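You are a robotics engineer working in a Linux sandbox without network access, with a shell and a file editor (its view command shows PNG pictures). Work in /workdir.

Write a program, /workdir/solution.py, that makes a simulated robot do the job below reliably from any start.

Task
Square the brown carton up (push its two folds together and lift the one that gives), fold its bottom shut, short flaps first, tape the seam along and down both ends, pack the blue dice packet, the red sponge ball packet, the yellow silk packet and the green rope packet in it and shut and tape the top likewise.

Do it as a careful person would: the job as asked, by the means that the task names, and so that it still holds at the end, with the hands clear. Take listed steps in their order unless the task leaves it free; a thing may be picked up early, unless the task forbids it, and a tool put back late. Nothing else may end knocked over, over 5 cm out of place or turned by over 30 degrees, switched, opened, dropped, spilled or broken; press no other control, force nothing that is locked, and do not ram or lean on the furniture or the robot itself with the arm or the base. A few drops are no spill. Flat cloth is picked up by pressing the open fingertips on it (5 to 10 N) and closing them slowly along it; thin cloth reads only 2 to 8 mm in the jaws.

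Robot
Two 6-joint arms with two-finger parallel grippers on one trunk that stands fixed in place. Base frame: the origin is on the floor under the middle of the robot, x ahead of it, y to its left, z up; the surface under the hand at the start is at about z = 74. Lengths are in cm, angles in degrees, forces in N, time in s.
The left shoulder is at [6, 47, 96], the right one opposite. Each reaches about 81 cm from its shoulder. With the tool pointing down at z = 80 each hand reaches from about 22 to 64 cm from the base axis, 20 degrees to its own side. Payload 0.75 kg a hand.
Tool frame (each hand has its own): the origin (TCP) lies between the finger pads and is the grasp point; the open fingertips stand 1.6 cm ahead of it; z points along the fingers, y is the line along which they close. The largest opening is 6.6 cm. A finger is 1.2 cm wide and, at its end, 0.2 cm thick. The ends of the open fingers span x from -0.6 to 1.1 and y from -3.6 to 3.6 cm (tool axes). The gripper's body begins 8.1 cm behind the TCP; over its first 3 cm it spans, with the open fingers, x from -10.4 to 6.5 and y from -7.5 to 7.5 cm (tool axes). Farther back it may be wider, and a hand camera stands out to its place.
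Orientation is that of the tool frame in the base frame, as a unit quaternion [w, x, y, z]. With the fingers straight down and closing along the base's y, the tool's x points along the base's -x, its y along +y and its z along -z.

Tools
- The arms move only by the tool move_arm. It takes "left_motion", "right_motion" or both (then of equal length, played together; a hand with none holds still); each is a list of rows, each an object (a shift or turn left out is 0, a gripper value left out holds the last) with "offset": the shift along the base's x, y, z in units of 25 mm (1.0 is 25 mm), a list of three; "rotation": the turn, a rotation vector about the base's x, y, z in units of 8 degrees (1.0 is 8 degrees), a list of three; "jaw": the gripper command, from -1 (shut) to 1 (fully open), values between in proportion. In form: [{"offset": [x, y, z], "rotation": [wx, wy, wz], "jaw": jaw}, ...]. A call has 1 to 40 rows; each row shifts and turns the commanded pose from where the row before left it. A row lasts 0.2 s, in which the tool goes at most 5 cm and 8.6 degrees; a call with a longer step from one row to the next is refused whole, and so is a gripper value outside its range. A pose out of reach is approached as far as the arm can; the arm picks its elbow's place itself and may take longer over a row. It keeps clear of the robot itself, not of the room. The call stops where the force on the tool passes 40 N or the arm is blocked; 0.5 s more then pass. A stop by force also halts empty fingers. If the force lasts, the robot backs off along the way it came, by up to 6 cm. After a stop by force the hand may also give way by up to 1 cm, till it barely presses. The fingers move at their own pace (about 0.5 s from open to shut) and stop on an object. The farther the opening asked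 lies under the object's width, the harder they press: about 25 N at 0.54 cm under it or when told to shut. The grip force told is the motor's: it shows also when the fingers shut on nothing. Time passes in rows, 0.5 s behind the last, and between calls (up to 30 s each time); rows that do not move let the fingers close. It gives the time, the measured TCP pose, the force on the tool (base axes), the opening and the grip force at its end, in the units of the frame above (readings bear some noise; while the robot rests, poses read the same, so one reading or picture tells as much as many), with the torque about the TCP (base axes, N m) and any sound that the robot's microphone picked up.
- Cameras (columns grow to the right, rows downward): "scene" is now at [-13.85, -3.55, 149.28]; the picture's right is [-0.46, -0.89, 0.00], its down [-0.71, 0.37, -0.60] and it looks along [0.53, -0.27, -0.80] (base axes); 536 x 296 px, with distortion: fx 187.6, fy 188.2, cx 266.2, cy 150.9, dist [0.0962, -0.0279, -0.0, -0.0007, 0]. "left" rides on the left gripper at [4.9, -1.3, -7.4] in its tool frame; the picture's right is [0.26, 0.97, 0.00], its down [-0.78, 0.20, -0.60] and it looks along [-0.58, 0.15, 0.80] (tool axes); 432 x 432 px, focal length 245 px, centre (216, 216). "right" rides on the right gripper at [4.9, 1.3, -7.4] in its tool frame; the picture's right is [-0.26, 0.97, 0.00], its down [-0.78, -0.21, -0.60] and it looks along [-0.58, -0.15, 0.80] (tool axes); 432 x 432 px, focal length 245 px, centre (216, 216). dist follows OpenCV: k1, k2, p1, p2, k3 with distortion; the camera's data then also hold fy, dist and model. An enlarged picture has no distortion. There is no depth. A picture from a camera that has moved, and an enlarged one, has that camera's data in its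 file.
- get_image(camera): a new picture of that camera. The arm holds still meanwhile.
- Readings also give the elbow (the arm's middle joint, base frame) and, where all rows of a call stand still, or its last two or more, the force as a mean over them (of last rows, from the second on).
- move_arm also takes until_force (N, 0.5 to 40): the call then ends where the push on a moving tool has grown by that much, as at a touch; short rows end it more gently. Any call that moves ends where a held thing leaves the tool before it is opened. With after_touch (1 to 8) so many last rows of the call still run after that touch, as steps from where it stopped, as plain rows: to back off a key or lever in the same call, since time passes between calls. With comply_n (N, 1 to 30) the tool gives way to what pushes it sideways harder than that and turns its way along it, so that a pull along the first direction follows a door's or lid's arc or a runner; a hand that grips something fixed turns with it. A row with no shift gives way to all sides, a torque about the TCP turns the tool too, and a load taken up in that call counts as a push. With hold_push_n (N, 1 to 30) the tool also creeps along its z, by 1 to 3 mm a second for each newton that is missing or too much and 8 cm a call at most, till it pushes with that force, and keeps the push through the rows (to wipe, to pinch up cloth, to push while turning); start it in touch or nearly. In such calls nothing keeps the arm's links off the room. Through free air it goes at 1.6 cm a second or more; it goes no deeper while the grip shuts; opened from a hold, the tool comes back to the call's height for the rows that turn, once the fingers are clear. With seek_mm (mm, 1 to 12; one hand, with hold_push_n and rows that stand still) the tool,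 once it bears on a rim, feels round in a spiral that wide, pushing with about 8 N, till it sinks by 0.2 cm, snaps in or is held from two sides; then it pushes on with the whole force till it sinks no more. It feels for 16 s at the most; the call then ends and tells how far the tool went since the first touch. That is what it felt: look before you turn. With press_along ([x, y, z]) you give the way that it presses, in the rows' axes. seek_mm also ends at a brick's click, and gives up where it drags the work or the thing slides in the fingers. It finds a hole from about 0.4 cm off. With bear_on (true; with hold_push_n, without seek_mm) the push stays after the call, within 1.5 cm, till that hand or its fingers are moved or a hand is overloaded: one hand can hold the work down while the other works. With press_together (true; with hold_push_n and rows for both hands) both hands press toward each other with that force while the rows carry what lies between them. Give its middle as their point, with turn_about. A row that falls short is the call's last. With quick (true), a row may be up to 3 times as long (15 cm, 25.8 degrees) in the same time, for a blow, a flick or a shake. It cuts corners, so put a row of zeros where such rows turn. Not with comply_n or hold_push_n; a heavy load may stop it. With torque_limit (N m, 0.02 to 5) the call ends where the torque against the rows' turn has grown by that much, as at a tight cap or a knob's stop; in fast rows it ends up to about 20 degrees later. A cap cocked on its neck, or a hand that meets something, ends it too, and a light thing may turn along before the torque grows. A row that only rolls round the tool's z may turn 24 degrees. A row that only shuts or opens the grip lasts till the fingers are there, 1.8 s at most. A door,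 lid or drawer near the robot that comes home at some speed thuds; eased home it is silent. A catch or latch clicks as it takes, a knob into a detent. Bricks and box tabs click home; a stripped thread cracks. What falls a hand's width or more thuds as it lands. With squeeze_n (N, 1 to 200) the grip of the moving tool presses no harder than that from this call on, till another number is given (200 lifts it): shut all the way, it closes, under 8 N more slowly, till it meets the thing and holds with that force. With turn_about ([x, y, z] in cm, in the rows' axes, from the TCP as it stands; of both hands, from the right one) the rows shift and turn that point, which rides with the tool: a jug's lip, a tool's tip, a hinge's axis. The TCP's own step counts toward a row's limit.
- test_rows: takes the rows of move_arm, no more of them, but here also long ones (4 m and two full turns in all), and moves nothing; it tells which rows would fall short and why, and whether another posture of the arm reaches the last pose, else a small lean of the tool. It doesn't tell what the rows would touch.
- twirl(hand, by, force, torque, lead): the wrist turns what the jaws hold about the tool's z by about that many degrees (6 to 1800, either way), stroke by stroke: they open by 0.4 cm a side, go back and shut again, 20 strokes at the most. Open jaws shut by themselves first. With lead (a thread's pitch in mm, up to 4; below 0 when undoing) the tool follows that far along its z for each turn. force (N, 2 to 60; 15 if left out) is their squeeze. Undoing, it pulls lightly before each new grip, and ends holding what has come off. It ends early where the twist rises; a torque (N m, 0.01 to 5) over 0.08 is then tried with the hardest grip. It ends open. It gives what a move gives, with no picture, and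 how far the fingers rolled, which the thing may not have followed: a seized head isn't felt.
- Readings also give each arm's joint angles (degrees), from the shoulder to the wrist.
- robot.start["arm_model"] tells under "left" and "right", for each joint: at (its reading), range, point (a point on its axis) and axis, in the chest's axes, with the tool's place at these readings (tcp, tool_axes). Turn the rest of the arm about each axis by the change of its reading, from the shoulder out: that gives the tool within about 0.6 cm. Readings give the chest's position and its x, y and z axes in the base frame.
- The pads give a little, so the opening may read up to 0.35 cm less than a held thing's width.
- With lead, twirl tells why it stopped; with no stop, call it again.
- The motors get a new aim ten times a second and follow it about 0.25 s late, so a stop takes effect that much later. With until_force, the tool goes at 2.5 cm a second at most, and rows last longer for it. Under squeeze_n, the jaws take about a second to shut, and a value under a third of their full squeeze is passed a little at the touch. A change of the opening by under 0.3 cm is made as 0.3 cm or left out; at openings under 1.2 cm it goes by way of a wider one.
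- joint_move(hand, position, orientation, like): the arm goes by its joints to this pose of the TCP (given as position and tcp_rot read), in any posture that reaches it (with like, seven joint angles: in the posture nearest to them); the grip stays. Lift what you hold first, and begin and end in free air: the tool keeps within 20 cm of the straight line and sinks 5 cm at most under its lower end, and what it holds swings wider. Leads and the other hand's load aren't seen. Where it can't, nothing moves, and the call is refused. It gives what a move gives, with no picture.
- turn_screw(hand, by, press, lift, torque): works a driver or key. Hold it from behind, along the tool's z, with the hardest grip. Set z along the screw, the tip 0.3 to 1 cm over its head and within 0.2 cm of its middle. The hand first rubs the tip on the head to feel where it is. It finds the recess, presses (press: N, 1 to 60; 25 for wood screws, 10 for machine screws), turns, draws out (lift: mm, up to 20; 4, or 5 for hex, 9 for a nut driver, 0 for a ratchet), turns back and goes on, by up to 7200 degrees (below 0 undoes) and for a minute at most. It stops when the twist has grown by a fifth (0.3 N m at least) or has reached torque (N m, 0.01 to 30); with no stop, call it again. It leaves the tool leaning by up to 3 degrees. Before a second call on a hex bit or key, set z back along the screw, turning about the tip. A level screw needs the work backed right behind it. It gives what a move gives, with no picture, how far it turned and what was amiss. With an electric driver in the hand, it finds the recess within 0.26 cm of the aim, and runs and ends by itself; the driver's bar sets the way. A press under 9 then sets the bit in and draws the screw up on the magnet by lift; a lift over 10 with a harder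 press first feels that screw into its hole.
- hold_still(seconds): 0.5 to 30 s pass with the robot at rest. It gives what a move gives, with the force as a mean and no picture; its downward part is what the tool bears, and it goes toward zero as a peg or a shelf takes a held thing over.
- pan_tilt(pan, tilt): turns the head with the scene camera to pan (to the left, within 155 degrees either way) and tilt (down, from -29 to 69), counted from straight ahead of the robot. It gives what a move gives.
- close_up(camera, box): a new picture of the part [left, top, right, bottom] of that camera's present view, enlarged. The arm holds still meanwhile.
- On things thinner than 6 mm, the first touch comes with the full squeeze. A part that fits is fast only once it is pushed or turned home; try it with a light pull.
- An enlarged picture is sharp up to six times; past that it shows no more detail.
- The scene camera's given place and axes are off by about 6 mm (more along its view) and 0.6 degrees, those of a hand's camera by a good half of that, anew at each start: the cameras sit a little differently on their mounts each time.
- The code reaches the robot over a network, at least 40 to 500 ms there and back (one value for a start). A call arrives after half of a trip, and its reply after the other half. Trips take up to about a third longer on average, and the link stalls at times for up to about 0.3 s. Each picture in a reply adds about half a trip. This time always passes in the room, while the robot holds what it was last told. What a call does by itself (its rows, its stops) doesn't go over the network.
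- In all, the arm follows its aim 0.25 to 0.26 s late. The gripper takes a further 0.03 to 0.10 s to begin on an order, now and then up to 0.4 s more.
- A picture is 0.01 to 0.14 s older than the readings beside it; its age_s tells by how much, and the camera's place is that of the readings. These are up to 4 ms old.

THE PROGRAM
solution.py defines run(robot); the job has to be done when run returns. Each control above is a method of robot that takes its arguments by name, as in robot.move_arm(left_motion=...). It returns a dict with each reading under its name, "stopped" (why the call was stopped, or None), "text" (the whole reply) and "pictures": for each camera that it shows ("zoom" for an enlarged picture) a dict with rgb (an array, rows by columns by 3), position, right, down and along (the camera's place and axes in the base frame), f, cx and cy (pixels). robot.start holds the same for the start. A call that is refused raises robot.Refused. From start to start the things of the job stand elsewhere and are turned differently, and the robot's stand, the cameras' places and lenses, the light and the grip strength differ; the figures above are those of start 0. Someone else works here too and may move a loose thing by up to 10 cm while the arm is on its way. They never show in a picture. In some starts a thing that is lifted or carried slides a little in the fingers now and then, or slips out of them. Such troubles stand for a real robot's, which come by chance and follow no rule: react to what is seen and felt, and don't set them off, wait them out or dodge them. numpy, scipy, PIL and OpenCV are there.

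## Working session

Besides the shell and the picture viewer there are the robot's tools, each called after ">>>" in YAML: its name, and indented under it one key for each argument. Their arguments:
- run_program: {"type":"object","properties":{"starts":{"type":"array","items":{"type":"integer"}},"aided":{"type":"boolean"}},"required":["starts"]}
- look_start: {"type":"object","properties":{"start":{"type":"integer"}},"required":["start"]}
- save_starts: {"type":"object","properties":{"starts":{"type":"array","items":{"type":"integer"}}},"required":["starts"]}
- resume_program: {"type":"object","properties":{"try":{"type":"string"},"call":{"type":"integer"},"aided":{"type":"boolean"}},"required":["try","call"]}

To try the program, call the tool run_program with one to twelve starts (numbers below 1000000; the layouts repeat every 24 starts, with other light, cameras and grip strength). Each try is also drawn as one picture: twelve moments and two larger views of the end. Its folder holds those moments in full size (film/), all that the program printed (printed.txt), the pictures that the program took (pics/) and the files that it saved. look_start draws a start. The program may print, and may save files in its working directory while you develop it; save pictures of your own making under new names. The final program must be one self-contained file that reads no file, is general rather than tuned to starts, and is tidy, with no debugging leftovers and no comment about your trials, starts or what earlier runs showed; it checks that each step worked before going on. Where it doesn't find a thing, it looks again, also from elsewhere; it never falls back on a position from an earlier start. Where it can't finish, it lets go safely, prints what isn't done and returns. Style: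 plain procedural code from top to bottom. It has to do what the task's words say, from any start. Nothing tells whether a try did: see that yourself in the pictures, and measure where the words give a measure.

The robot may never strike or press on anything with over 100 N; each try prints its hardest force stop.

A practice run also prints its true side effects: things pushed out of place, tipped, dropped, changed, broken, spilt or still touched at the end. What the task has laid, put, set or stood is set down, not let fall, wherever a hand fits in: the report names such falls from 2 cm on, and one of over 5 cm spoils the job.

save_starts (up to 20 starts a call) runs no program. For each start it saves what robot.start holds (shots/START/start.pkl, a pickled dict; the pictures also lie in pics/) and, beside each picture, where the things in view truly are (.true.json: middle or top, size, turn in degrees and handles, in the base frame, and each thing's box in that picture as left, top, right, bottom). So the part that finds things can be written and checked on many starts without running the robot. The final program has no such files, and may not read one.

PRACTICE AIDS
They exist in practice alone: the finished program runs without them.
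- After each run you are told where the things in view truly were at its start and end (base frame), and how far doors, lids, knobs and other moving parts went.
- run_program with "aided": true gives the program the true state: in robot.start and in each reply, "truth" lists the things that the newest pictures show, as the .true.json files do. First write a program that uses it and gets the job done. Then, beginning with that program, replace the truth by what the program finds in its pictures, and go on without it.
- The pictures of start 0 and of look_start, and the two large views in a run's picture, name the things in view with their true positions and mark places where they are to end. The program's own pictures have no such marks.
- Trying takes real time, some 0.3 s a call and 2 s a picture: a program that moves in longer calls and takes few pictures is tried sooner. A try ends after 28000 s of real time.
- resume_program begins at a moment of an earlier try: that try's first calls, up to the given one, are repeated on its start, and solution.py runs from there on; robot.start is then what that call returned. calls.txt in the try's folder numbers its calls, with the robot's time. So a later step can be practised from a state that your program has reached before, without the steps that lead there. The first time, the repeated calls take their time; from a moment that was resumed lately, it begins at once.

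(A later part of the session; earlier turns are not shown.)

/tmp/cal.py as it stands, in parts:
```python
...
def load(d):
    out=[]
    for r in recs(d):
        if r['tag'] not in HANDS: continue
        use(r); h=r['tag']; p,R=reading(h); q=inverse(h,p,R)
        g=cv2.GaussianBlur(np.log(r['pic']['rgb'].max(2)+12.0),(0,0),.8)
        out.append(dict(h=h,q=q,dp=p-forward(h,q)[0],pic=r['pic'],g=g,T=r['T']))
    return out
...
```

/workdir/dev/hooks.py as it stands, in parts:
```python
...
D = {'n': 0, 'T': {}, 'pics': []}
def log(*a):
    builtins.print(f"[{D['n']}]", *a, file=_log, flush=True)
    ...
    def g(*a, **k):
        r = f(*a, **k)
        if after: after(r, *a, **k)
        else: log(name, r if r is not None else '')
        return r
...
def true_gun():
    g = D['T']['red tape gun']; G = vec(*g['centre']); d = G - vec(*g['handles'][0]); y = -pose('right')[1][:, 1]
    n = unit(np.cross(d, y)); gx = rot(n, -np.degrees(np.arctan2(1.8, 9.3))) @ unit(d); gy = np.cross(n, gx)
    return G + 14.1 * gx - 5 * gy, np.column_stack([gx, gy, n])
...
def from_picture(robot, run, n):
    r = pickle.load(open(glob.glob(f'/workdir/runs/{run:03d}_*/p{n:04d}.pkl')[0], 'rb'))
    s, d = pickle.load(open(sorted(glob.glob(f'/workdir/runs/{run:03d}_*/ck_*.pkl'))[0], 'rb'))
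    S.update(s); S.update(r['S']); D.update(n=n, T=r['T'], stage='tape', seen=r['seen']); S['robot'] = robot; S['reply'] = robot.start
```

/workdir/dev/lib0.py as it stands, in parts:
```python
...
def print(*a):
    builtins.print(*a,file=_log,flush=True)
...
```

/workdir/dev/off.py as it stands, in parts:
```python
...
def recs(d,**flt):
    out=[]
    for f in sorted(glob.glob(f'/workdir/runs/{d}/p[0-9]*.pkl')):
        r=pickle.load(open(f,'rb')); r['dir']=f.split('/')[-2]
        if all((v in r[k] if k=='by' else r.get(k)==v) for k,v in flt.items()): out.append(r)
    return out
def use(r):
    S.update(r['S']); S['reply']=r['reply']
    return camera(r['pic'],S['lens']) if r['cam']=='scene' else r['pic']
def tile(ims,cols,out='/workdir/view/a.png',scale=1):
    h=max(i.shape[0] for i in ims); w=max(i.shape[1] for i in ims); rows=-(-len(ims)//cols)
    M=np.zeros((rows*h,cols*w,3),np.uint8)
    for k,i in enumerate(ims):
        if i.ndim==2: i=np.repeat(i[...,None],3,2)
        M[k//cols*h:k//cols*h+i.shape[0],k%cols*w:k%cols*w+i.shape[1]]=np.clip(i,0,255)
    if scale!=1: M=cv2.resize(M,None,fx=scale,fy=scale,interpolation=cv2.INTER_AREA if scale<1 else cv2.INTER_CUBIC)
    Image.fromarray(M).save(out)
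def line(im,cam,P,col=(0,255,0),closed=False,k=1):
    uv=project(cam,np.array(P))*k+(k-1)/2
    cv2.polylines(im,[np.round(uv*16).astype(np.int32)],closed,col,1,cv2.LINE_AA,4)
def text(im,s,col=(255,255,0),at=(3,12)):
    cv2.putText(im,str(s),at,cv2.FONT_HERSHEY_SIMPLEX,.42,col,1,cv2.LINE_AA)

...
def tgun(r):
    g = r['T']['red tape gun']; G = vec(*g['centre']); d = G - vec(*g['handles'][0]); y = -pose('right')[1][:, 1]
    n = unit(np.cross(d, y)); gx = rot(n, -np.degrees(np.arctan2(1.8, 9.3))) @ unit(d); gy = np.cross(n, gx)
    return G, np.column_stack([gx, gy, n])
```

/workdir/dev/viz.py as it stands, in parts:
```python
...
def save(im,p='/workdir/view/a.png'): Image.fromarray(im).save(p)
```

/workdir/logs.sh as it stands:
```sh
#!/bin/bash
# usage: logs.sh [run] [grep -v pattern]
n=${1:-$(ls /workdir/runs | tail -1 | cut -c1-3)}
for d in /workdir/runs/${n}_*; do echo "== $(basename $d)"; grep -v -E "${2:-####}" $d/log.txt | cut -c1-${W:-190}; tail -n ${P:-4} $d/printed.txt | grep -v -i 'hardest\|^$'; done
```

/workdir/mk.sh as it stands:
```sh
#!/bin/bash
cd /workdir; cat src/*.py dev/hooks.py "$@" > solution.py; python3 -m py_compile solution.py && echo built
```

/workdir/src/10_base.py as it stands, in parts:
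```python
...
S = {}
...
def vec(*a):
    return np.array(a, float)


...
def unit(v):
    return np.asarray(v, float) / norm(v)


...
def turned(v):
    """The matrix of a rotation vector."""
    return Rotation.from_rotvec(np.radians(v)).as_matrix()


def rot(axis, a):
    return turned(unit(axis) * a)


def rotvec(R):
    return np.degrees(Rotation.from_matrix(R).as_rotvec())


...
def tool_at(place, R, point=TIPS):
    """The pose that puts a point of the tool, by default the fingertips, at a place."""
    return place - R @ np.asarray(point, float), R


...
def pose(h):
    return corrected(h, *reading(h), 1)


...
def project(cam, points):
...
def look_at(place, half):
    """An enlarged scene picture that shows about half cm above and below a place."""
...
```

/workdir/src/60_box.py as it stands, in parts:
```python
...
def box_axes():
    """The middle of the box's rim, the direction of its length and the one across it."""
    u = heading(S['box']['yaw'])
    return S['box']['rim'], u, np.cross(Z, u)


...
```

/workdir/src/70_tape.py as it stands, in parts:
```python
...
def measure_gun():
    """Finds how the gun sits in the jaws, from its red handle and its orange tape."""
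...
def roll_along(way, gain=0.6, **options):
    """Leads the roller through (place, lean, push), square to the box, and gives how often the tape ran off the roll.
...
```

```bash
cd /workdir; python3 - <<'E'
exec(open('/workdir/dev/off.py').read())
ims=[]
for run,ns in (('086*',(906,1014)),):
  for r in recs(run):
    if r['n'] in ns:
        cam=use(r); g=r['T']['red tape gun']; O=vec(*g['centre']); A=rot(Z,g['yaw'])
        # plan view in gun axes
        x,y=np.meshgrid(np.arange(-17,18,.04),np.arange(8,-9,-.04))
        for z in (2.4,-2.6):
            P=O+vec(1.2,.4,0)+np.stack([x,y,0*x+z],-1)@A.T; uv=project(cam,P).astype(np.float32)
            im=cv2.remap(cam['rgb'],uv[...,0],uv[...,1],cv2.INTER_CUBIC)
            for k in range(-15,18,5): cv2.line(im,(int((k+17)/.04),0),(int((k+17)/.04),12),(255,255,0)); text(im,k,at=(int((k+17)/.04),24))
            for k in range(-5,8,5): cv2.line(im,(0,int((8-k)/.04)),(12,int((8-k)/.04)),(255,255,0)); text(im,k,at=(14,int((8-k)/.04)))
            ims.append(im)
for r in recs('088*'):
    if r['n'] in (1005,1009,1022):
        cam=use(r); rim,u,w=box_axes(); c=project(cam,rim-u*13).astype(int); im=cam['rgb'][max(0,c[1]-50):c[1]+90,c[0]-110:c[0]+110]
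        ims.append(cv2.resize(im,None,fx=3.9,fy=3.9,interpolation=cv2.INTER_CUBIC)[:425])
tile(ims,2)
E
```

```text
(no output)
```

View /workdir/view/a.png

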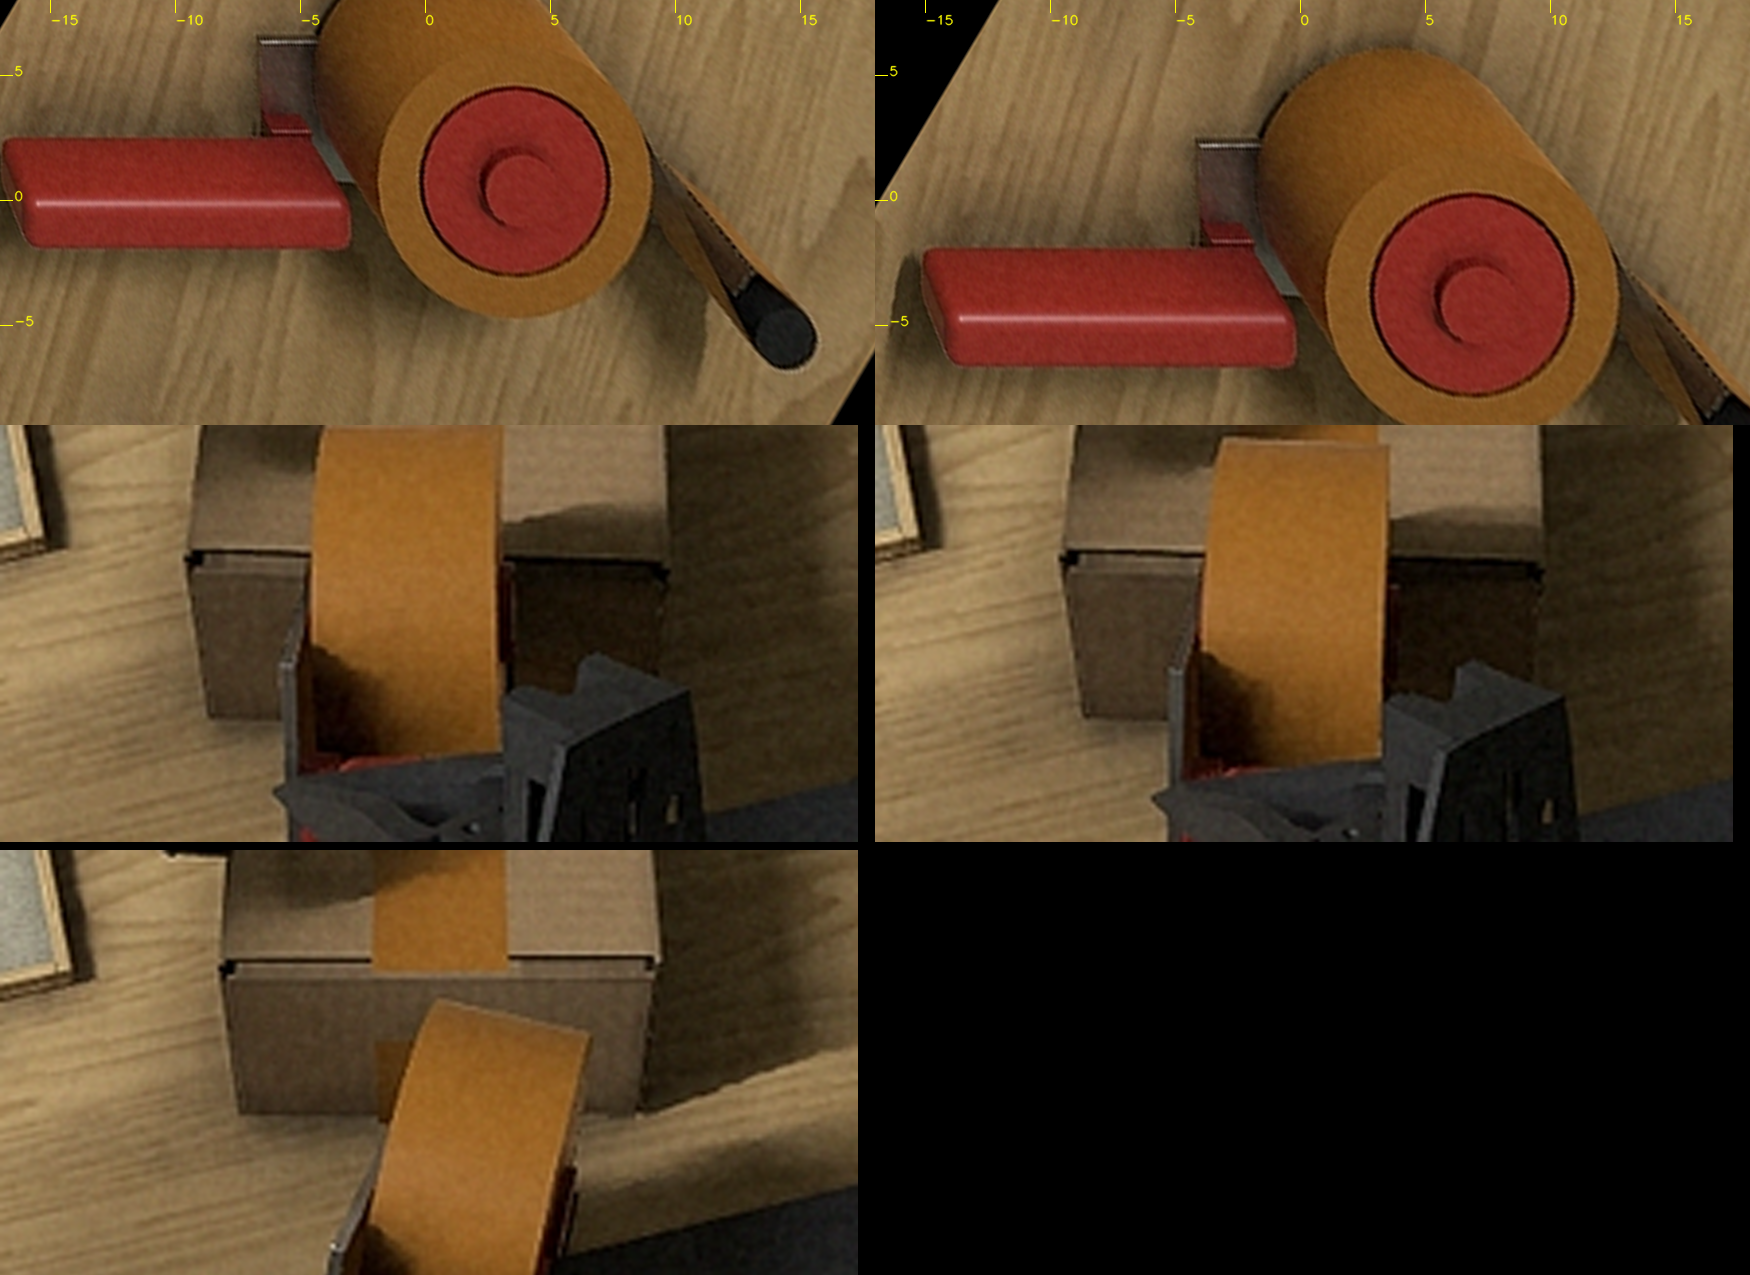

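```bash
cd /workdir; cat > dev/x1.py <<'E'
_ra=roller_at
def roller_at(place,lean):
    p,R=_ra(place,lean); return tool_at(place,turned(D.get('rock',np.zeros(3)))@R,S['grip'][0])
def run(robot):
    from_picture(robot,87,974); D['dbg']=3
    rim,u,w=box_axes(); rim=rim-u*.1; D['at']=rim
    at=lambda a,h: rim+u*a+Z*h
    x=5.2
    for rock,f in ((0,5),(3,5),(5,5),(7,5),(0,5),(-3,5),(-5,5),(-7,5),(0,3),(0,2),(0,1),(0,5)):
        D['rock']=u*rock; log('rock',rock,f)
        D['dbg']=0; roll_along([(at(x,1.6),15,0)]*2,hold_push_n=f,press_along=[0,0,-1],still=2); D['dbg']=3
        x-=1.3; roll_along([(at(x,1.6),15,0)],hold_push_n=f,press_along=[0,0,-1])
E
./mk.sh dev/x1.py
```

```text
built
```

>>> resume_program:
  try: "087_start4"
  call: 974
  aided: true

```text
start 4: the program ran to its end; ended at 1689 s after 48 calls; force stops 0; side effects: post carton back top is still touched; post gun is still touched; picture: runs/089_start4/film.png
truly, at the start (base frame, cm): blue dice packet middle [50.9, 4.5, 76.0], turned 3.0 degrees; brown carton inside top [34.7, -18.7, 81.8], turned -8.0 degrees; red sponge ball packet middle [45.3, 11.0, 76.5], turned -2.0 degrees; yellow silk packet middle [50.3, 17.6, 75.8], turned 2.0 degrees; green rope packet middle [46.2, 23.8, 76.3], turned -3.0 degrees; brown carton left bottom flap middle [30.7, -22.3, 74.8], turned to 0.0 degrees (shut 90.0, open 0.0); brown carton front bottom flap middle [34.1, -23.1, 74.2], turned to 0.0 degrees (shut 90.0, open 0.0); brown carton left wall middle [31.8, -13.9, 74.8], turned to 2.0 degrees (shut 90.0, open 0.0); brown carton back bottom flap middle [49.0, -25.1, 75.1], turned to 0.0 degrees (shut 90.0, open 0.0); brown carton back wall middle [50.2, -16.3, 75.1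], turned to 178.0 degrees (shut 90.0, open 0.0); brown carton left top flap middle [33.0, -5.4, 74.8], turned to 0.0 degrees (shut 90.0, open 0.0); brown carton front top flap middle [36.5, -5.5, 74.2], turned to 0.0 degrees (shut 90.0, open 0.0); brown carton back top flap middle [51.3, -7.5, 75.1], turned to 0.0 degrees (shut 90.0, open 0.0); red tape gun middle [44.4, -43.8, 76.9], turned 17.0 degrees; stock tray middle [48.3, 14.0, 74.6], turned 0.0 degrees; carton leaflet middle [74.7, -12.8, 87.3], turned -89.0 degrees
truly, at the end (base frame, cm): brown carton middle [36.2, -22.3, 79.2], turned 163.0 degrees; brown carton back top flap middle [39.5, -11.2, 84.3], turned to 90.4 degrees (shut 90.0, open 0.0); brown carton back wall middle [40.5, -7.5, 79.2], turned to 90.3 degrees (shut 90.0, open 0.0); red tape gun middle [28.7, -13.3, 99.8], turned -65.0 degrees; brown carton front top flap middle [37.3, -18.6, 84.3], turned to 90.4 degrees (shut 90.0, open 0.0); brown carton right top flap middle [31.3, -12.8, 83.8], turned to 91.2 degrees (shut 90.0, open 0.0); brown carton right wall middle [27.7, -11.7, 79.2], turned to 89.7 degrees (shut 90.0, open 0.0); stock tray middle [48.5, 13.8, 74.6], turned 1.0 degrees; carton leaflet middle [74.7, -12.8, 87.3], turned -89.0 degrees
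truly, parts that move: brown carton left bottom flap turns from 90 (shut) to 0 (open) degrees: 0 at the start, 0 to 89.7 on the way, 89.7 at the end; brown carton front bottom flap turns from 90 (shut) to 0 (open) degrees: 0 at the start, 0 to 0 on the way, 0 at the end; brown carton left wall turns from 90 (shut) to 0 (open) degrees: 2 at the start, 2 to 89.7 on the way, 89.7 at the end; brown carton back bottom flap turns from 90 (shut) to 0 (open) degrees: 0 at the start, 0 to 0 on the way, 0 at the end; brown carton back wall turns from 90 (shut) to 0 (open) degrees: 178 at the start, 90.3 to 178 on the way, 90.3 at the end; brown carton left top flap turns from 90 (shut) to 0 (open) degrees: 0 at the start, 0 to 91.3 on the way, 91.3 at the end; brown carton front top flap turns from 90 (shut) to 0 (open) degrees: 0 at the start, 0 to 90.5 on the way, 90.4 at the end; brown carton back top flap turns from 90 (shut) to 0 (open) degrees: 0 at the start, 0 to 90.5 on the way, 90.4 at the end
```

```bash
cd /workdir; W=200 ./logs.sh 089 '  A ' | head -70;  python3 - <<'E'
exec(open('/workdir/dev/off.py').read())
for run,a,b in (('080*',360,433),('086*',925,942)):
  print([(r['n'],r['T']['red tape gun']['tilt'],r['T']['red tape gun']['yaw']) for r in recs(run) if a<r['n']<b and not 378<r['n']<417])
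E
```

```text
== 089_start4
[974] rock 0 5
[978]  [3.8 0.  1.6] 15 est [4.4 0.2 1.5] lag [-1.  -0.3  2. ] skew [ 0.4 -0.8  0.2] tw [ 1.1  0.3 -0.6] F[7 5 9]  gun 89 -14
[978] rock 3 5
[982]  [2.5 0.  1.6] 15 est [ 2.7 -0.2  1.4] lag [-0.6 -0.5  2. ] skew [-0.2 -0.  -0.1] tw [ 1.2 -0.  -0.7] F[8 8 5]  gun 90 -10
[982] rock 5 5
[986]  [ 1.2 -0.   1.6] 15 est [ 1.3 -0.1  1.5] lag [-0.6 -0.3  2. ] skew [ 0.2  0.3 -0.4] tw [ 1.4  0.1 -0.7] F[8 6 6]  gun 91 -6
[986] rock 7 5
[990]  [-0.1 -0.   1.6] 15 est [ 0.1 -0.1  1.5] lag [-0.6 -0.3  2. ] skew [-0.1 -0.1  0. ] tw [ 1.6  0.  -0.8] F[8 6 4]  gun 92 -2
[990] rock 0 5
[994]  [-1.4 -0.   1.6] 15 est [-0.5  0.1  1.3] lag [-0.9 -0.7  2. ] skew [ 0.1 -1.   0.6] tw [ 0.4  0.5 -0.7] F[ 7  6 10]  gun 84 -31
[994] rock -3 5
[998]  [-2.7  0.   1.6] 15 est [-2.1 -0.   1.2] lag [-1.1 -0.4  2. ] skew [-0.7 -0.6  0.7] tw [ 0.9  0.9 -0.7] F[ 6  7 10]  gun 79 -48
[998] rock -5 5
[1002]  [-4.  -0.   1.6] 15 est [-3.5  0.2  1.1] lag [-0.9 -0.4  2. ] skew [-0.2 -0.6  0.9] tw [ 0.9  0.5 -0.8] F[5 8 9]  gun 76 -56
[1002] rock -7 5
[1006]  [-5.3 -0.   1.6] 15 est [-5.5  0.1  0.5] lag [-0.3 -0.3  2. ] skew [-0.4  0.6  0. ] tw [ 1.3 -0.4 -0.5] F[4 8 4]  gun 70 -74
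[1006] rock 0 3
[1010]  [-6.6  0.   1.6] 15 est [-6.2 -0.2  0.8] lag [-0.2 -0.2  2. ] skew [-0.4 -0.1  0. ] tw [ 1.8 -0.8 -0.3] F[5 9 4]  gun 76 -61
[1010] rock 0 2
[1011]   >> heard: snap
[1014]  [-7.9  0.   1.6] 15 est [-7.9  0.1  0.8] lag [-0.3 -0.   2. ] skew [ 0.2  0.1 -0. ] tw [ 2.2 -0.6 -0.4] F[5 9 5]  gun 77 -61
[1014] rock 0 1
[1018]  [-9.2 -0.   1.6] 15 est [-9.2  0.   0.8] lag [-0.3 -0.1  2. ] skew [-0.   0.1 -0. ] tw [ 1.9 -0.7 -0.2] F[ 4 10  3]  gun 76 -61
[1018] rock 0 5
[1022]  [-10.5  -0.    1.6] 15 est [-11.1  -0.2   0.2] lag [ 0.1 -0.1  2. ] skew [-0.3  1.1 -0.5] tw [ 1.7 -1.3  0.2] F[ 0  2 -2]  gun 76 -65
[(362, 87, -37.0), (364, 87, -34.0), (366, 87, -31.0), (368, 87, -28.0), (369, 87, -28.0), (371, 86, -29.0), (373, 86, -28.0), (375, 86, -28.0), (377, 87, -24.0), (418, 87, -16.0), (420, 87, -16.0), (422, 87, -15.0), (424, 87, -14.0), (425, 87, -14.0), (427, 87, -14.0), (429, 87, -15.0), (431, 87, -15.0)]
[(927, 85, -53.0), (929, 85, -50.0), (931, 85, -43.0), (933, 85, -38.0), (934, 85, -38.0), (936, 84, -38.0), (938, 84, -38.0), (940, 83, -39.0)]
```

```bash
cd /workdir; python3 - <<'E'
exec(open('/workdir/dev/off.py').read())
ims=[]
for r in recs('089*'):
    if r['n'] in (990,994,998,1010,1014,1022):
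        cam=use(r); rim,u,w=box_axes(); k=3; im=cv2.resize(cam['rgb'],None,fx=k,fy=k,interpolation=cv2.INTER_CUBIC)
        for x in (-10,-5,0,5,10): line(im,cam,[rim+u*x-w*6,rim+u*x-w*7.5],k=k)
        c=(project(cam,rim)*k).astype(int); im=im[max(0,c[1]-380):c[1]+320,c[0]-150:c[0]+170].copy(); text(im,r['n']); ims.append(im)
tile(ims,6)
E
grep -c . runs/089*/calls.txt; tail -5 runs/089*/calls.txt | cut -c1-200
```

```text
1022
1018 1684.3 s close_up
1019 1685.8 s move_arm
1020 1687.1 s move_arm
1021 1688.5 s move_arm
1022 1688.8 s close_up
```

View /workdir/view/a.png

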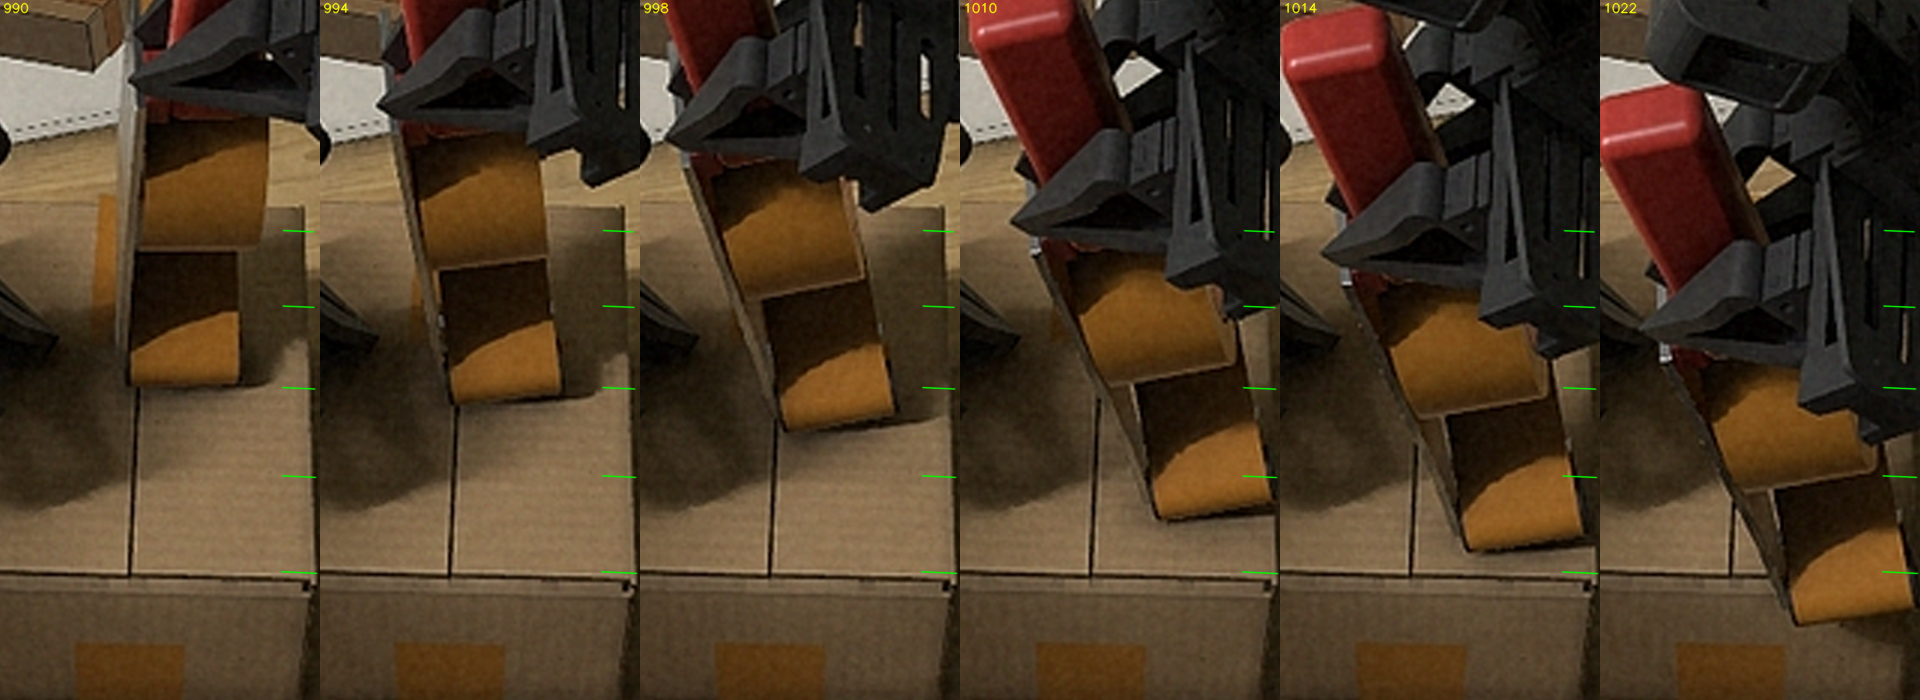

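```bash
cd /workdir; cat > dev/x1.py <<'E'
_ra=roller_at
def roller_at(place,lean):
    p,R=_ra(place,lean); return tool_at(place,turned(D.get('rock',np.zeros(3)))@R,S['grip'][0])
def run(robot):
    from_picture(robot,87,924); D['dbg']=0
    rim,u,w=box_axes(); D['at']=rim; B=np.column_stack([u,w,Z])
    at=lambda a,h: rim+u*a+Z*h
    for push,yaw in ((2,0),(3,0),(2,4),(2,-4),(1,4),(1,-4),(4,0)):
        D['rock']=Z*yaw
        roll_along([(at(15.5,3),8,0)]*2); measure_gun()
        roll_along([(at(15, z), 8, 0) for z in (0, -2.5, -4.5, -5.3)])
        roll_along([(at(12.6, -5.3), 8, k) for k in (1, -0.1, -push/2, -push)]); s=''
        for z in (-4,-2.6,-1.2):
            n=roll_along([(at(12.6, z), 8, -push)]); look_at(at(12,6),15); g=D['T']['red tape gun']; c,G=true_gun()
            s+=f" | {n} {(c-rim)@B} l{np.degrees(np.arctan2(G[:,0]@u,-G[2,0])):.0f} t{g['tilt']} p{rotvec(pose('right')[1]@roller_at(rim,8)[1].T)@w:.1f}"
        log(push,yaw,s,D['T']['brown carton']['centre'])
        S['lag']-=u*(S['lag']@u); S['lag']-=w*(S['lag']@w)
        roll_along([(at(15,-1),8,0),(at(16,5),8,0),(at(16,11),8,0)],gain=0)
E
./mk.sh dev/x1.py
```

```text
built
```

>>> resume_program:
  try: "087_start4"
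  call: 924
  aided: true

```text
start 4: the program ran to its end; ended at 1799 s after 140 calls; force stops 0; side effects: post carton back top is still touched; post carton front top is still touched; post gun is still touched; picture: runs/090_start4/film.png
truly, at the start (base frame, cm): blue dice packet middle [50.9, 4.5, 76.0], turned 3.0 degrees; brown carton inside top [34.7, -18.7, 81.8], turned -8.0 degrees; red sponge ball packet middle [45.3, 11.0, 76.5], turned -2.0 degrees; yellow silk packet middle [50.3, 17.6, 75.8], turned 2.0 degrees; green rope packet middle [46.2, 23.8, 76.3], turned -3.0 degrees; brown carton left bottom flap middle [30.7, -22.3, 74.8], turned to 0.0 degrees (shut 90.0, open 0.0); brown carton front bottom flap middle [34.1, -23.1, 74.2], turned to 0.0 degrees (shut 90.0, open 0.0); brown carton left wall middle [31.8, -13.9, 74.8], turned to 2.0 degrees (shut 90.0, open 0.0); brown carton back bottom flap middle [49.0, -25.1, 75.1], turned to 0.0 degrees (shut 90.0, open 0.0); brown carton back wall middle [50.2, -16.3, 75.1], turned to 178.0 degrees (shut 90.0, open 0.0); brown carton left top flap middle [33.0, -5.4, 74.8], turned to 0.0 degrees (shut 90.0, open 0.0); brown carton front top flap middle [36.5, -5.5, 74.2], turned to 0.0 degrees (shut 90.0, open 0.0); brown carton back top flap middle [51.3, -7.5, 75.1], turned to 0.0 degrees (shut 90.0, open 0.0); red tape gun middle [44.4, -43.8, 76.9], turned 17.0 degrees; stock tray middle [48.3, 14.0, 74.6], turned 0.0 degrees; carton leaflet middle [74.7, -12.8, 87.3], turned -89.0 degrees
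truly, at the end (base frame, cm): brown carton middle [34.7, -21.7, 79.2], turned 165.0 degrees; brown carton front top flap middle [35.7, -18.0, 84.3], turned to 90.4 degrees (shut 90.0, open 0.0); brown carton back top flap middle [37.7, -10.5, 84.3], turned to 90.5 degrees (shut 90.0, open 0.0); brown carton right top flap middle [29.6, -12.3, 83.8], turned to 92.1 degrees (shut 90.0, open 0.0); red tape gun middle [56.4, -21.1, 110.7], turned 1.0 degrees; brown carton left top flap middle [43.8, -16.2, 83.8], turned to 92.2 degrees (shut 90.0, open 0.0); brown carton back wall middle [38.7, -6.8, 79.2], turned to 90.3 degrees (shut 90.0, open 0.0); brown carton right wall middle [25.9, -11.3, 79.2], turned to 89.7 degrees (shut 90.0, open 0.0); brown carton left wall middle [47.5, -17.2, 79.2], turned to 89.7 degrees (shut 90.0, open 0.0); brown carton left bottom flap middle [43.8, -16.2, 74.5], turned to 89.7 degrees (shut 90.0, open 0.0); stock tray middle [48.5, 13.8, 74.6], turned 1.0 degrees; carton leaflet middle [74.7, -12.8, 87.3], turned -89.0 degrees
truly, parts that move: brown carton left bottom flap turns from 90 (shut) to 0 (open) degrees: 0 at the start, 0 to 89.7 on the way, 89.7 at the end; brown carton front bottom flap turns from 90 (shut) to 0 (open) degrees: 0 at the start, 0 to 0 on the way, 0 at the end; brown carton left wall turns from 90 (shut) to 0 (open) degrees: 2 at the start, 2 to 89.7 on the way, 89.7 at the end; brown carton back bottom flap turns from 90 (shut) to 0 (open) degrees: 0 at the start, 0 to 0 on the way, 0 at the end; brown carton back wall turns from 90 (shut) to 0 (open) degrees: 178 at the start, 90.3 to 178 on the way, 90.3 at the end; brown carton left top flap turns from 90 (shut) to 0 (open) degrees: 0 at the start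, 0 to 92.4 on the way, 92.2 at the end; brown carton front top flap turns from 90 (shut) to 0 (open) degrees: 0 at the start, 0 to 90.5 on the way, 90.4 at the end; brown carton back top flap turns from 90 (shut) to 0 (open) degrees: 0 at the start, 0 to 90.5 on the way, 90.5 at the end
```

```bash
cd /workdir; W=220 ./logs.sh 090 '  A ' | head -70
```

```text
== 090_start4
[927] seat [42.7 -0.4 -1.2 -2.4] 81 true tilt 90 est 89.8
[941] 2 0  | 0 [12.7 -1.  -4.5] l13 t89 p-3.6 | 0 [12.6 -0.7 -2.9] l12 t89 p-3.7 | 1 [12.6 -0.5 -1.3] l13 t89 p-3.8 [36.2, -22.3, 79.2]
[944]   >> heard: snap
[947] seat [42.5 -0.4 -1.2 -3.2] 83 true tilt 90 est 89.7
[961] 3 0  | 0 [12.3 -1.  -4.2] l13 t89 p-5.3 | 0 [10.6 -0.6 -3.2] l12 t89 p-4.0 | 0 [10.7 -0.1 -1.5] l12 t89 p-3.6 [34.7, -21.7, 79.2]
[964]   >> heard: snap
[967] seat [42.2 -0.4 -1.1 -3.7] 82 true tilt 91 est 89.8
[981] 2 4  | 0 [10.7 -0.7 -4.4] l7 t90 p-1.3 | 0 [10.9 -0.2 -2.8] l8 t90 p-1.3 | 0 [10.7 -0.2 -1.5] l7 t90 p-1.2 [34.7, -21.7, 79.2]
[987] seat [42.7 -0.5 -1.1 -3.9] 83 true tilt 91 est 89.2
[1001] 2 -4  | 0 [10.8 -1.  -4.6] l7 t89 p-0.9 | 0 [10.6 -0.6 -2.8] l7 t89 p-1.2 | 0 [10.7 -0.6 -1.4] l7 t90 p-1.2 [34.7, -21.7, 79.2]
[1007] seat [41.9 -0.4 -1.2 -3.7] 84 true tilt 91 est 90.0
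[1021] 1 4  | 0 [10.7 -0.3 -4.5] l5 t91 p0.8 | 0 [10.7  0.  -2.8] l5 t91 p0.9 | 0 [10.7  0.1 -1.4] l5 t91 p0.8 [34.7, -21.7, 79.2]
[1027] seat [42.7 -0.4 -1.1 -3.6] 84 true tilt 91 est 89.3
[1041] 1 -4  | 0 [10.6 -0.6 -4.6] l5 t89 p0.5 | 0 [10.7 -0.5 -3. ] l5 t89 p0.9 | 0 [10.6 -0.4 -1.4] l4 t90 p1.1 [34.7, -21.7, 79.2]
[1047] seat [42.4 -0.4 -1.1 -3.3] 86 true tilt 90 est 90.0
[1061] 4 0  | 0 [10.9 -0.8 -4.1] l12 t89 p-4.3 | 0 [10.6 -0.9 -3.3] l12 t89 p-4.4 | 0 [10.7 -1.  -1.5] l13 t88 p-4.9 [34.7, -21.7, 79.2]
```

```bash
cd /workdir; python3 - <<'E'
exec(open('/workdir/dev/off.py').read())
L=[]
for f in sorted(glob.glob('/workdir/runs/0[5-8]*/p[0-9]*.pkl')):
    r=pickle.load(open(f,'rb'))
    if r['cam']!='scene' or 'red tape gun' not in r['seen'] or 'offsets' not in r['S']: continue
    g=r['T']['red tape gun']
    if g['tilt']<20: continue
    cam=use(r); G,A=tgun(r); v=unit(cam['place']-G); uv=project(cam,G+A@vec(5,0,0))
    if 40<uv[0]<500 and 40<uv[1]<260: L.append((round(float(-v@A[:,2]),2),f,cam['f']))
L.sort(reverse=True); print(L[:6], L[-3:])
ims=[]
for _,f,_ in L[:2]+L[-1:]:
    r=pickle.load(open(f,'rb')); cam=use(r); G,A=tgun(r)
    x,y=np.meshgrid(np.arange(-17,18,.04),np.arange(9,-9,-.04))
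    P=G+np.stack([x,y,0*x-2.7],-1)@A.T; uv=project(cam,P).astype(np.float32)
    im=cv2.remap(cam['rgb'],uv[...,0],uv[...,1],cv2.INTER_CUBIC)
    for k in range(-15,18,5): cv2.line(im,(int((k+17)/.04),0),(int((k+17)/.04),12),(255,255,0)); text(im,k,at=(int((k+17)/.04),24))
    for k in range(-5,8,5): cv2.line(im,(0,int((9-k)/.04)),(12,int((9-k)/.04)),(255,255,0)); text(im,k,at=(14,int((9-k)/.04)))
    ims+=[im,cv2.resize(cam['rgb'],None,fx=1.5,fy=1.5)]
tile(ims,2)
E
```

```text
[(0.34, '/workdir/runs/079_start4/p0403.pkl', 520.8), (0.25, '/workdir/runs/080_start4/p0443.pkl', 535.0), (0.22, '/workdir/runs/087_start4/p1022.pkl', 566.4), (0.18, '/workdir/runs/087_start4/p0919.pkl', 741.7), (0.18, '/workdir/runs/079_start4/p0339.pkl', 653.9), (0.17, '/workdir/runs/086_start4/p1008.pkl', 566.4)] [(-0.2, '/workdir/runs/088_start4/p1017.pkl', 608.3), (-0.26, '/workdir/runs/079_start4/p0335.pkl', 650.9), (-0.28, '/workdir/runs/089_start4/p1006.pkl', 608.3)]
```

View /workdir/view/a.png

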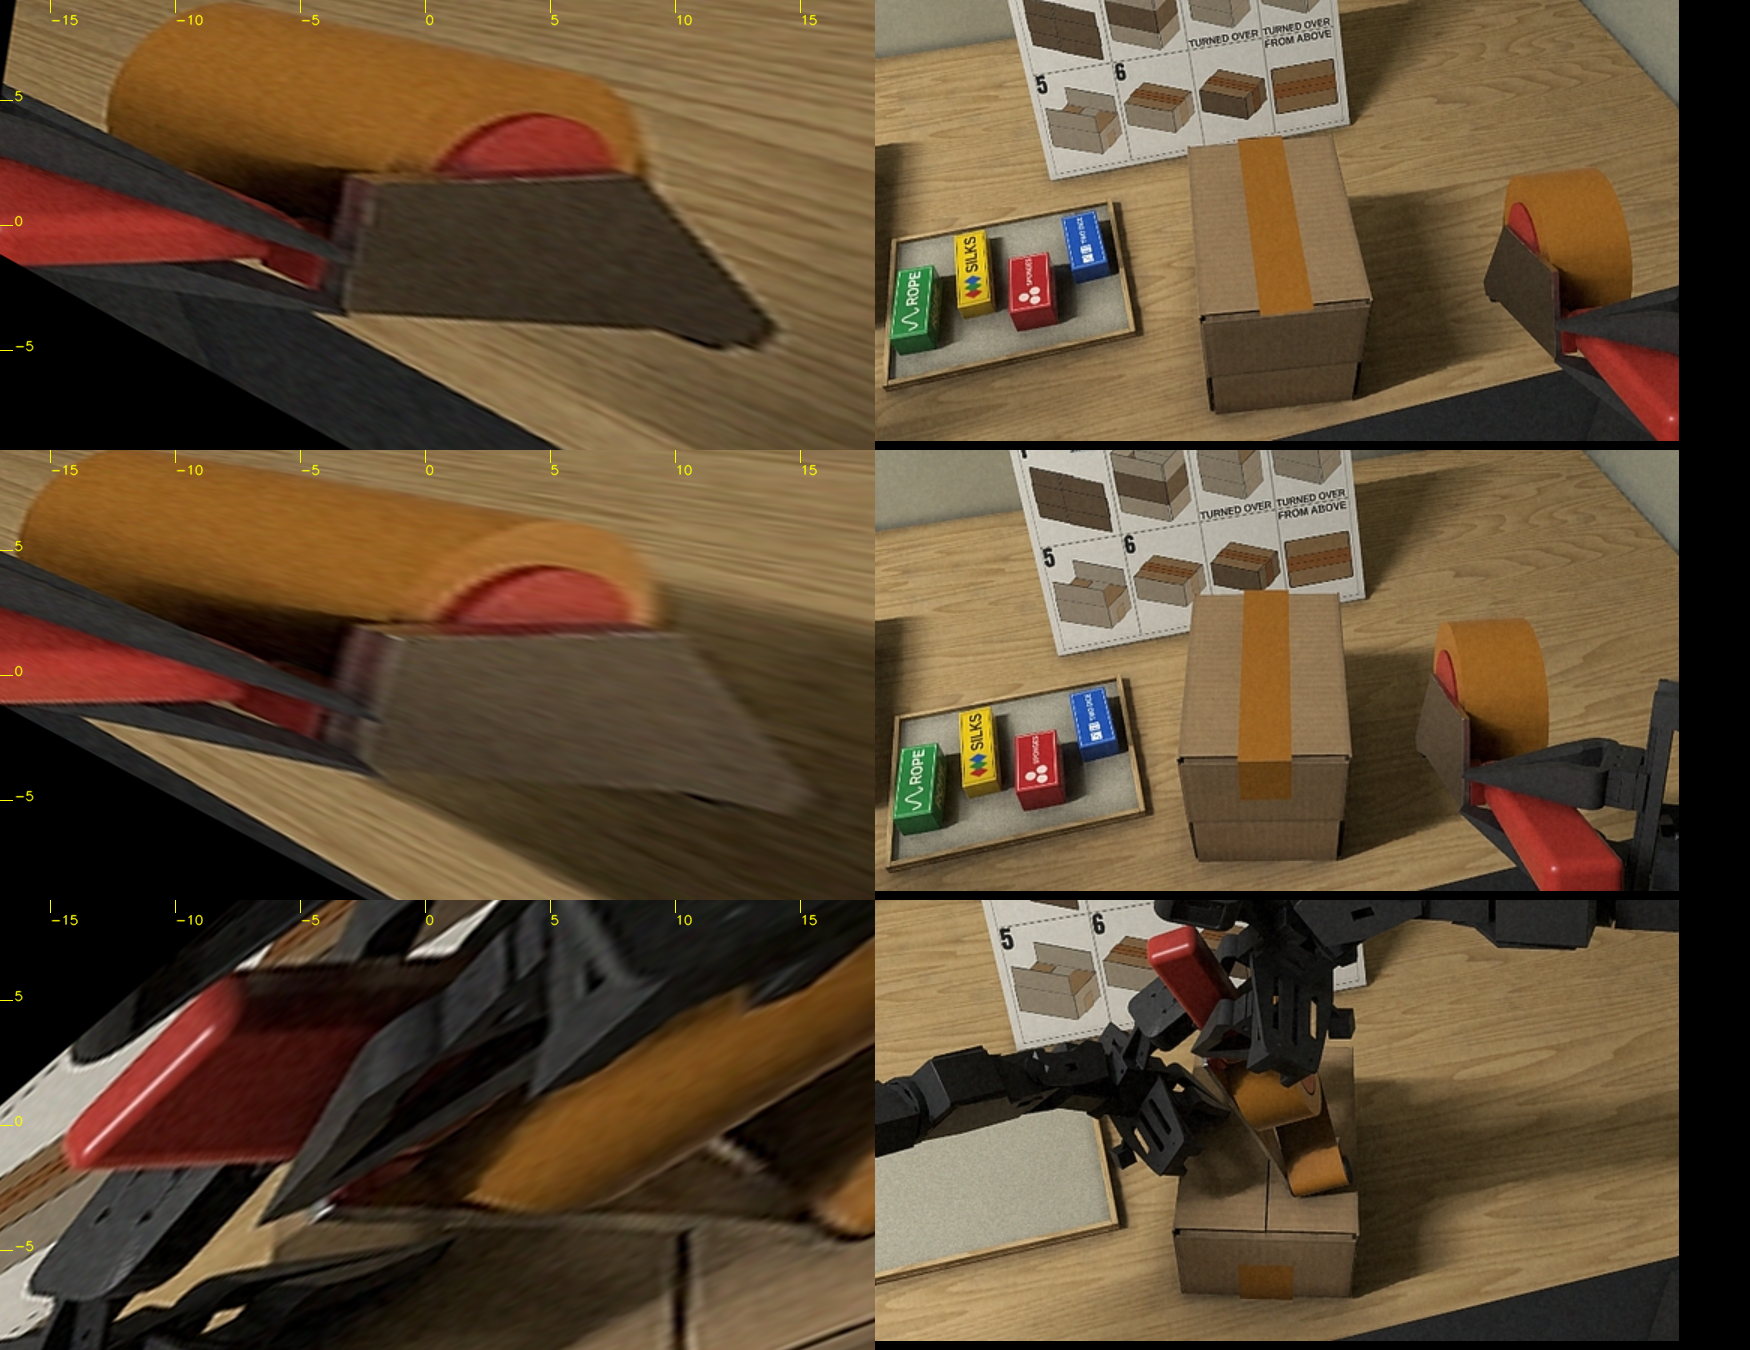

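```bash
cd /workdir; ls runs/090*/film | tail -4; python3 - <<'E'
from PIL import Image
import glob
for d in ('090','087'):
    im=Image.open(glob.glob(f'/workdir/runs/{d}*/film.png')[0]); print(im.size)
w,h=im.size
im.crop((0,int(h*.55),w,h)).save('/workdir/view/a.png')
E
```

```text
08_1737s.png
09_1737s.png
10_1799s.png
11_1799s.png
(1280, 1000)
(1280, 1000)
```

View /workdir/view/a.png

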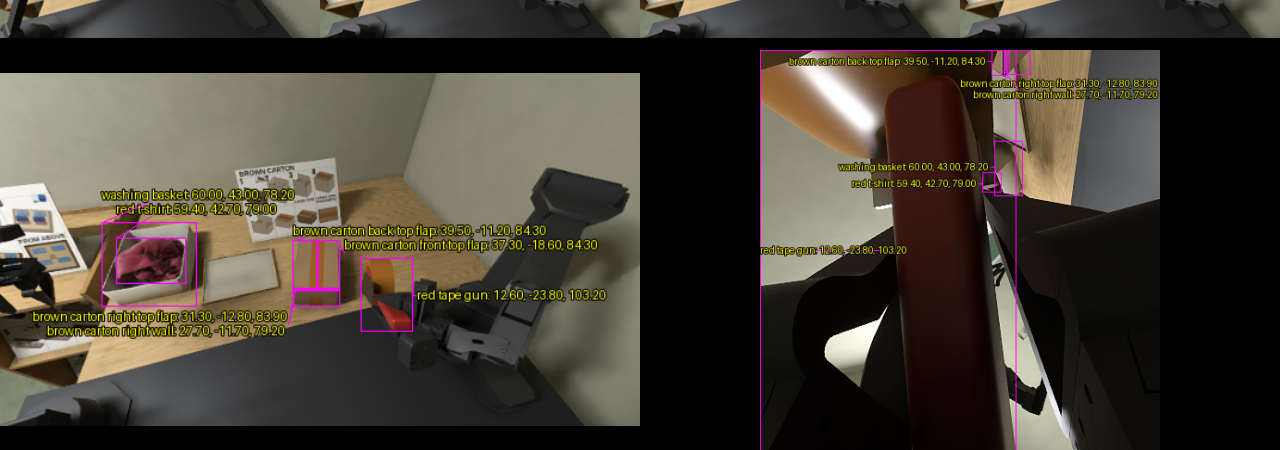

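```bash
cd /workdir; python3 - <<'E'
s=open('dev/x1.py').read()
s=s.replace("for push,yaw in ((2,0),(3,0),(2,4),(2,-4),(1,4),(1,-4),(4,0)):","for L,push,yaw in ((0,2,0),(-6,2,0),(4,2,0),(0,1.3,0),(0,2,4),(0,2,-4),(0,2,8),(0,2,-8)):").replace(",8,",",L,").replace(", 8,",", L,").replace("rim,8)","rim,L)").replace("log(push,","log(L,push,").replace("(0,2,L,","(0,2,8,")
open('dev/x1.py','w').write(s); print(s)
E
./mk.sh dev/x1.py
```

```text
_ra=roller_at
def roller_at(place,lean):
    p,R=_ra(place,lean); return tool_at(place,turned(D.get('rock',np.zeros(3)))@R,S['grip'][0])
def run(robot):
    from_picture(robot,87,924); D['dbg']=0
    rim,u,w=box_axes(); D['at']=rim; B=np.column_stack([u,w,Z])
    at=lambda a,h: rim+u*a+Z*h
    for L,push,yaw in ((0,2,0),(-6,2,0),(4,2,0),(0,1.3,0),(0,2,4),(0,2,-4),(0,2,8),(0,2,-8)):
        D['rock']=Z*yaw
        roll_along([(at(15.5,3),L,0)]*2); measure_gun()
        roll_along([(at(15, z), L, 0) for z in (0, -2.5, -4.5, -5.3)])
        roll_along([(at(12.6, -5.3), L, k) for k in (1, -0.1, -push/2, -push)]); s=''
        for z in (-4,-2.6,-1.2):
            n=roll_along([(at(12.6, z), L, -push)]); look_at(at(12,6),15); g=D['T']['red tape gun']; c,G=true_gun()
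            s+=f" | {n} {(c-rim)@B} l{np.degrees(np.arctan2(G[:,0]@u,-G[2,0])):.0f} t{g['tilt']} p{rotvec(pose('right')[1]@roller_at(rim,L)[1].T)@w:.1f}"
        log(L,push,yaw,s,D['T']['brown carton']['centre'])
        S['lag']-=u*(S['lag']@u); S['lag']-=w*(S['lag']@w)
        roll_along([(at(15,-1),L,0),(at(16,5),L,0),(at(16,11),L,0)],gain=0)

built
```

>>> resume_program:
  try: "087_start4"
  call: 924
  aided: true

```text
start 4: the program ran to its end; ended at 1834 s after 160 calls; force stops 0; side effects: post carton back top is still touched; post carton front top is still touched; post gun is still touched; picture: runs/091_start4/film.png
truly, at the start (base frame, cm): blue dice packet middle [50.9, 4.5, 76.0], turned 3.0 degrees; brown carton inside top [34.7, -18.7, 81.8], turned -8.0 degrees; red sponge ball packet middle [45.3, 11.0, 76.5], turned -2.0 degrees; yellow silk packet middle [50.3, 17.6, 75.8], turned 2.0 degrees; green rope packet middle [46.2, 23.8, 76.3], turned -3.0 degrees; brown carton left bottom flap middle [30.7, -22.3, 74.8], turned to 0.0 degrees (shut 90.0, open 0.0); brown carton front bottom flap middle [34.1, -23.1, 74.2], turned to 0.0 degrees (shut 90.0, open 0.0); brown carton left wall middle [31.8, -13.9, 74.8], turned to 2.0 degrees (shut 90.0, open 0.0); brown carton back bottom flap middle [49.0, -25.1, 75.1], turned to 0.0 degrees (shut 90.0, open 0.0); brown carton back wall middle [50.2, -16.3, 75.1], turned to 178.0 degrees (shut 90.0, open 0.0); brown carton left top flap middle [33.0, -5.4, 74.8], turned to 0.0 degrees (shut 90.0, open 0.0); brown carton front top flap middle [36.5, -5.5, 74.2], turned to 0.0 degrees (shut 90.0, open 0.0); brown carton back top flap middle [51.3, -7.5, 75.1],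 turned to 0.0 degrees (shut 90.0, open 0.0); red tape gun middle [44.4, -43.8, 76.9], turned 17.0 degrees; stock tray middle [48.3, 14.0, 74.6], turned 0.0 degrees; carton leaflet middle [74.7, -12.8, 87.3], turned -89.0 degrees
truly, at the end (base frame, cm): brown carton middle [36.1, -22.3, 79.2], turned 163.0 degrees; yellow silk packet middle [43.0, -13.9, 75.9], turned -20.0 degrees; brown carton right top flap middle [31.2, -12.8, 83.8], turned to 92.1 degrees (shut 90.0, open 0.0); brown carton front top flap middle [37.2, -18.6, 84.3], turned to 90.4 degrees (shut 90.0, open 0.0); brown carton back top flap middle [39.4, -11.2, 84.3], turned to 90.5 degrees (shut 90.0, open 0.0); red tape gun middle [57.6, -22.8, 110.4], turned 131.0 degrees; brown carton right wall middle [27.6, -11.7, 79.2], turned to 89.7 degrees (shut 90.0, open 0.0); brown carton left top flap middle [45.3, -17.0, 83.8], turned to 92.2 degrees (shut 90.0, open 0.0); brown carton back wall middle [40.5, -7.5, 79.2], turned to 90.3 degrees (shut 90.0, open 0.0); brown carton left bottom flap middle [45.3, -17.0, 74.5], turned to 89.7 degrees (shut 90.0, open 0.0); brown carton left wall middle [49.0, -18.1, 79.2], turned to 89.7 degrees (shut 90.0, open 0.0); stock tray middle [48.5, 13.8, 74.6], turned 1.0 degrees; carton leaflet middle [74.7, -12.8, 87.3], turned -89.0 degrees
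truly, parts that move: brown carton left bottom flap turns from 90 (shut) to 0 (open) degrees: 0 at the start, 0 to 89.7 on the way, 89.7 at the end; brown carton front bottom flap turns from 90 (shut) to 0 (open) degrees: 0 at the start, 0 to 0 on the way, 0 at the end; brown carton left wall turns from 90 (shut) to 0 (open) degrees: 2 at the start, 2 to 89.7 on the way, 89.7 at the end; brown carton back bottom flap turns from 90 (shut) to 0 (open) degrees: 0 at the start, 0 to 0 on the way, 0 at the end; brown carton back wall turns from 90 (shut) to 0 (open) degrees: 178 at the start, 90.3 to 178 on the way, 90.3 at the end; brown carton left top flap turns from 90 (shut) to 0 (open) degrees: 0 at the start, 0 to 92.4 on the way, 92.2 at the end; brown carton front top flap turns from 90 (shut) to 0 (open) degrees: 0 at the start, 0 to 90.5 on the way, 90.4 at the end; brown carton back top flap turns from 90 (shut) to 0 (open) degrees: 0 at the start, 0 to 90.5 on the way, 90.5 at the end
```

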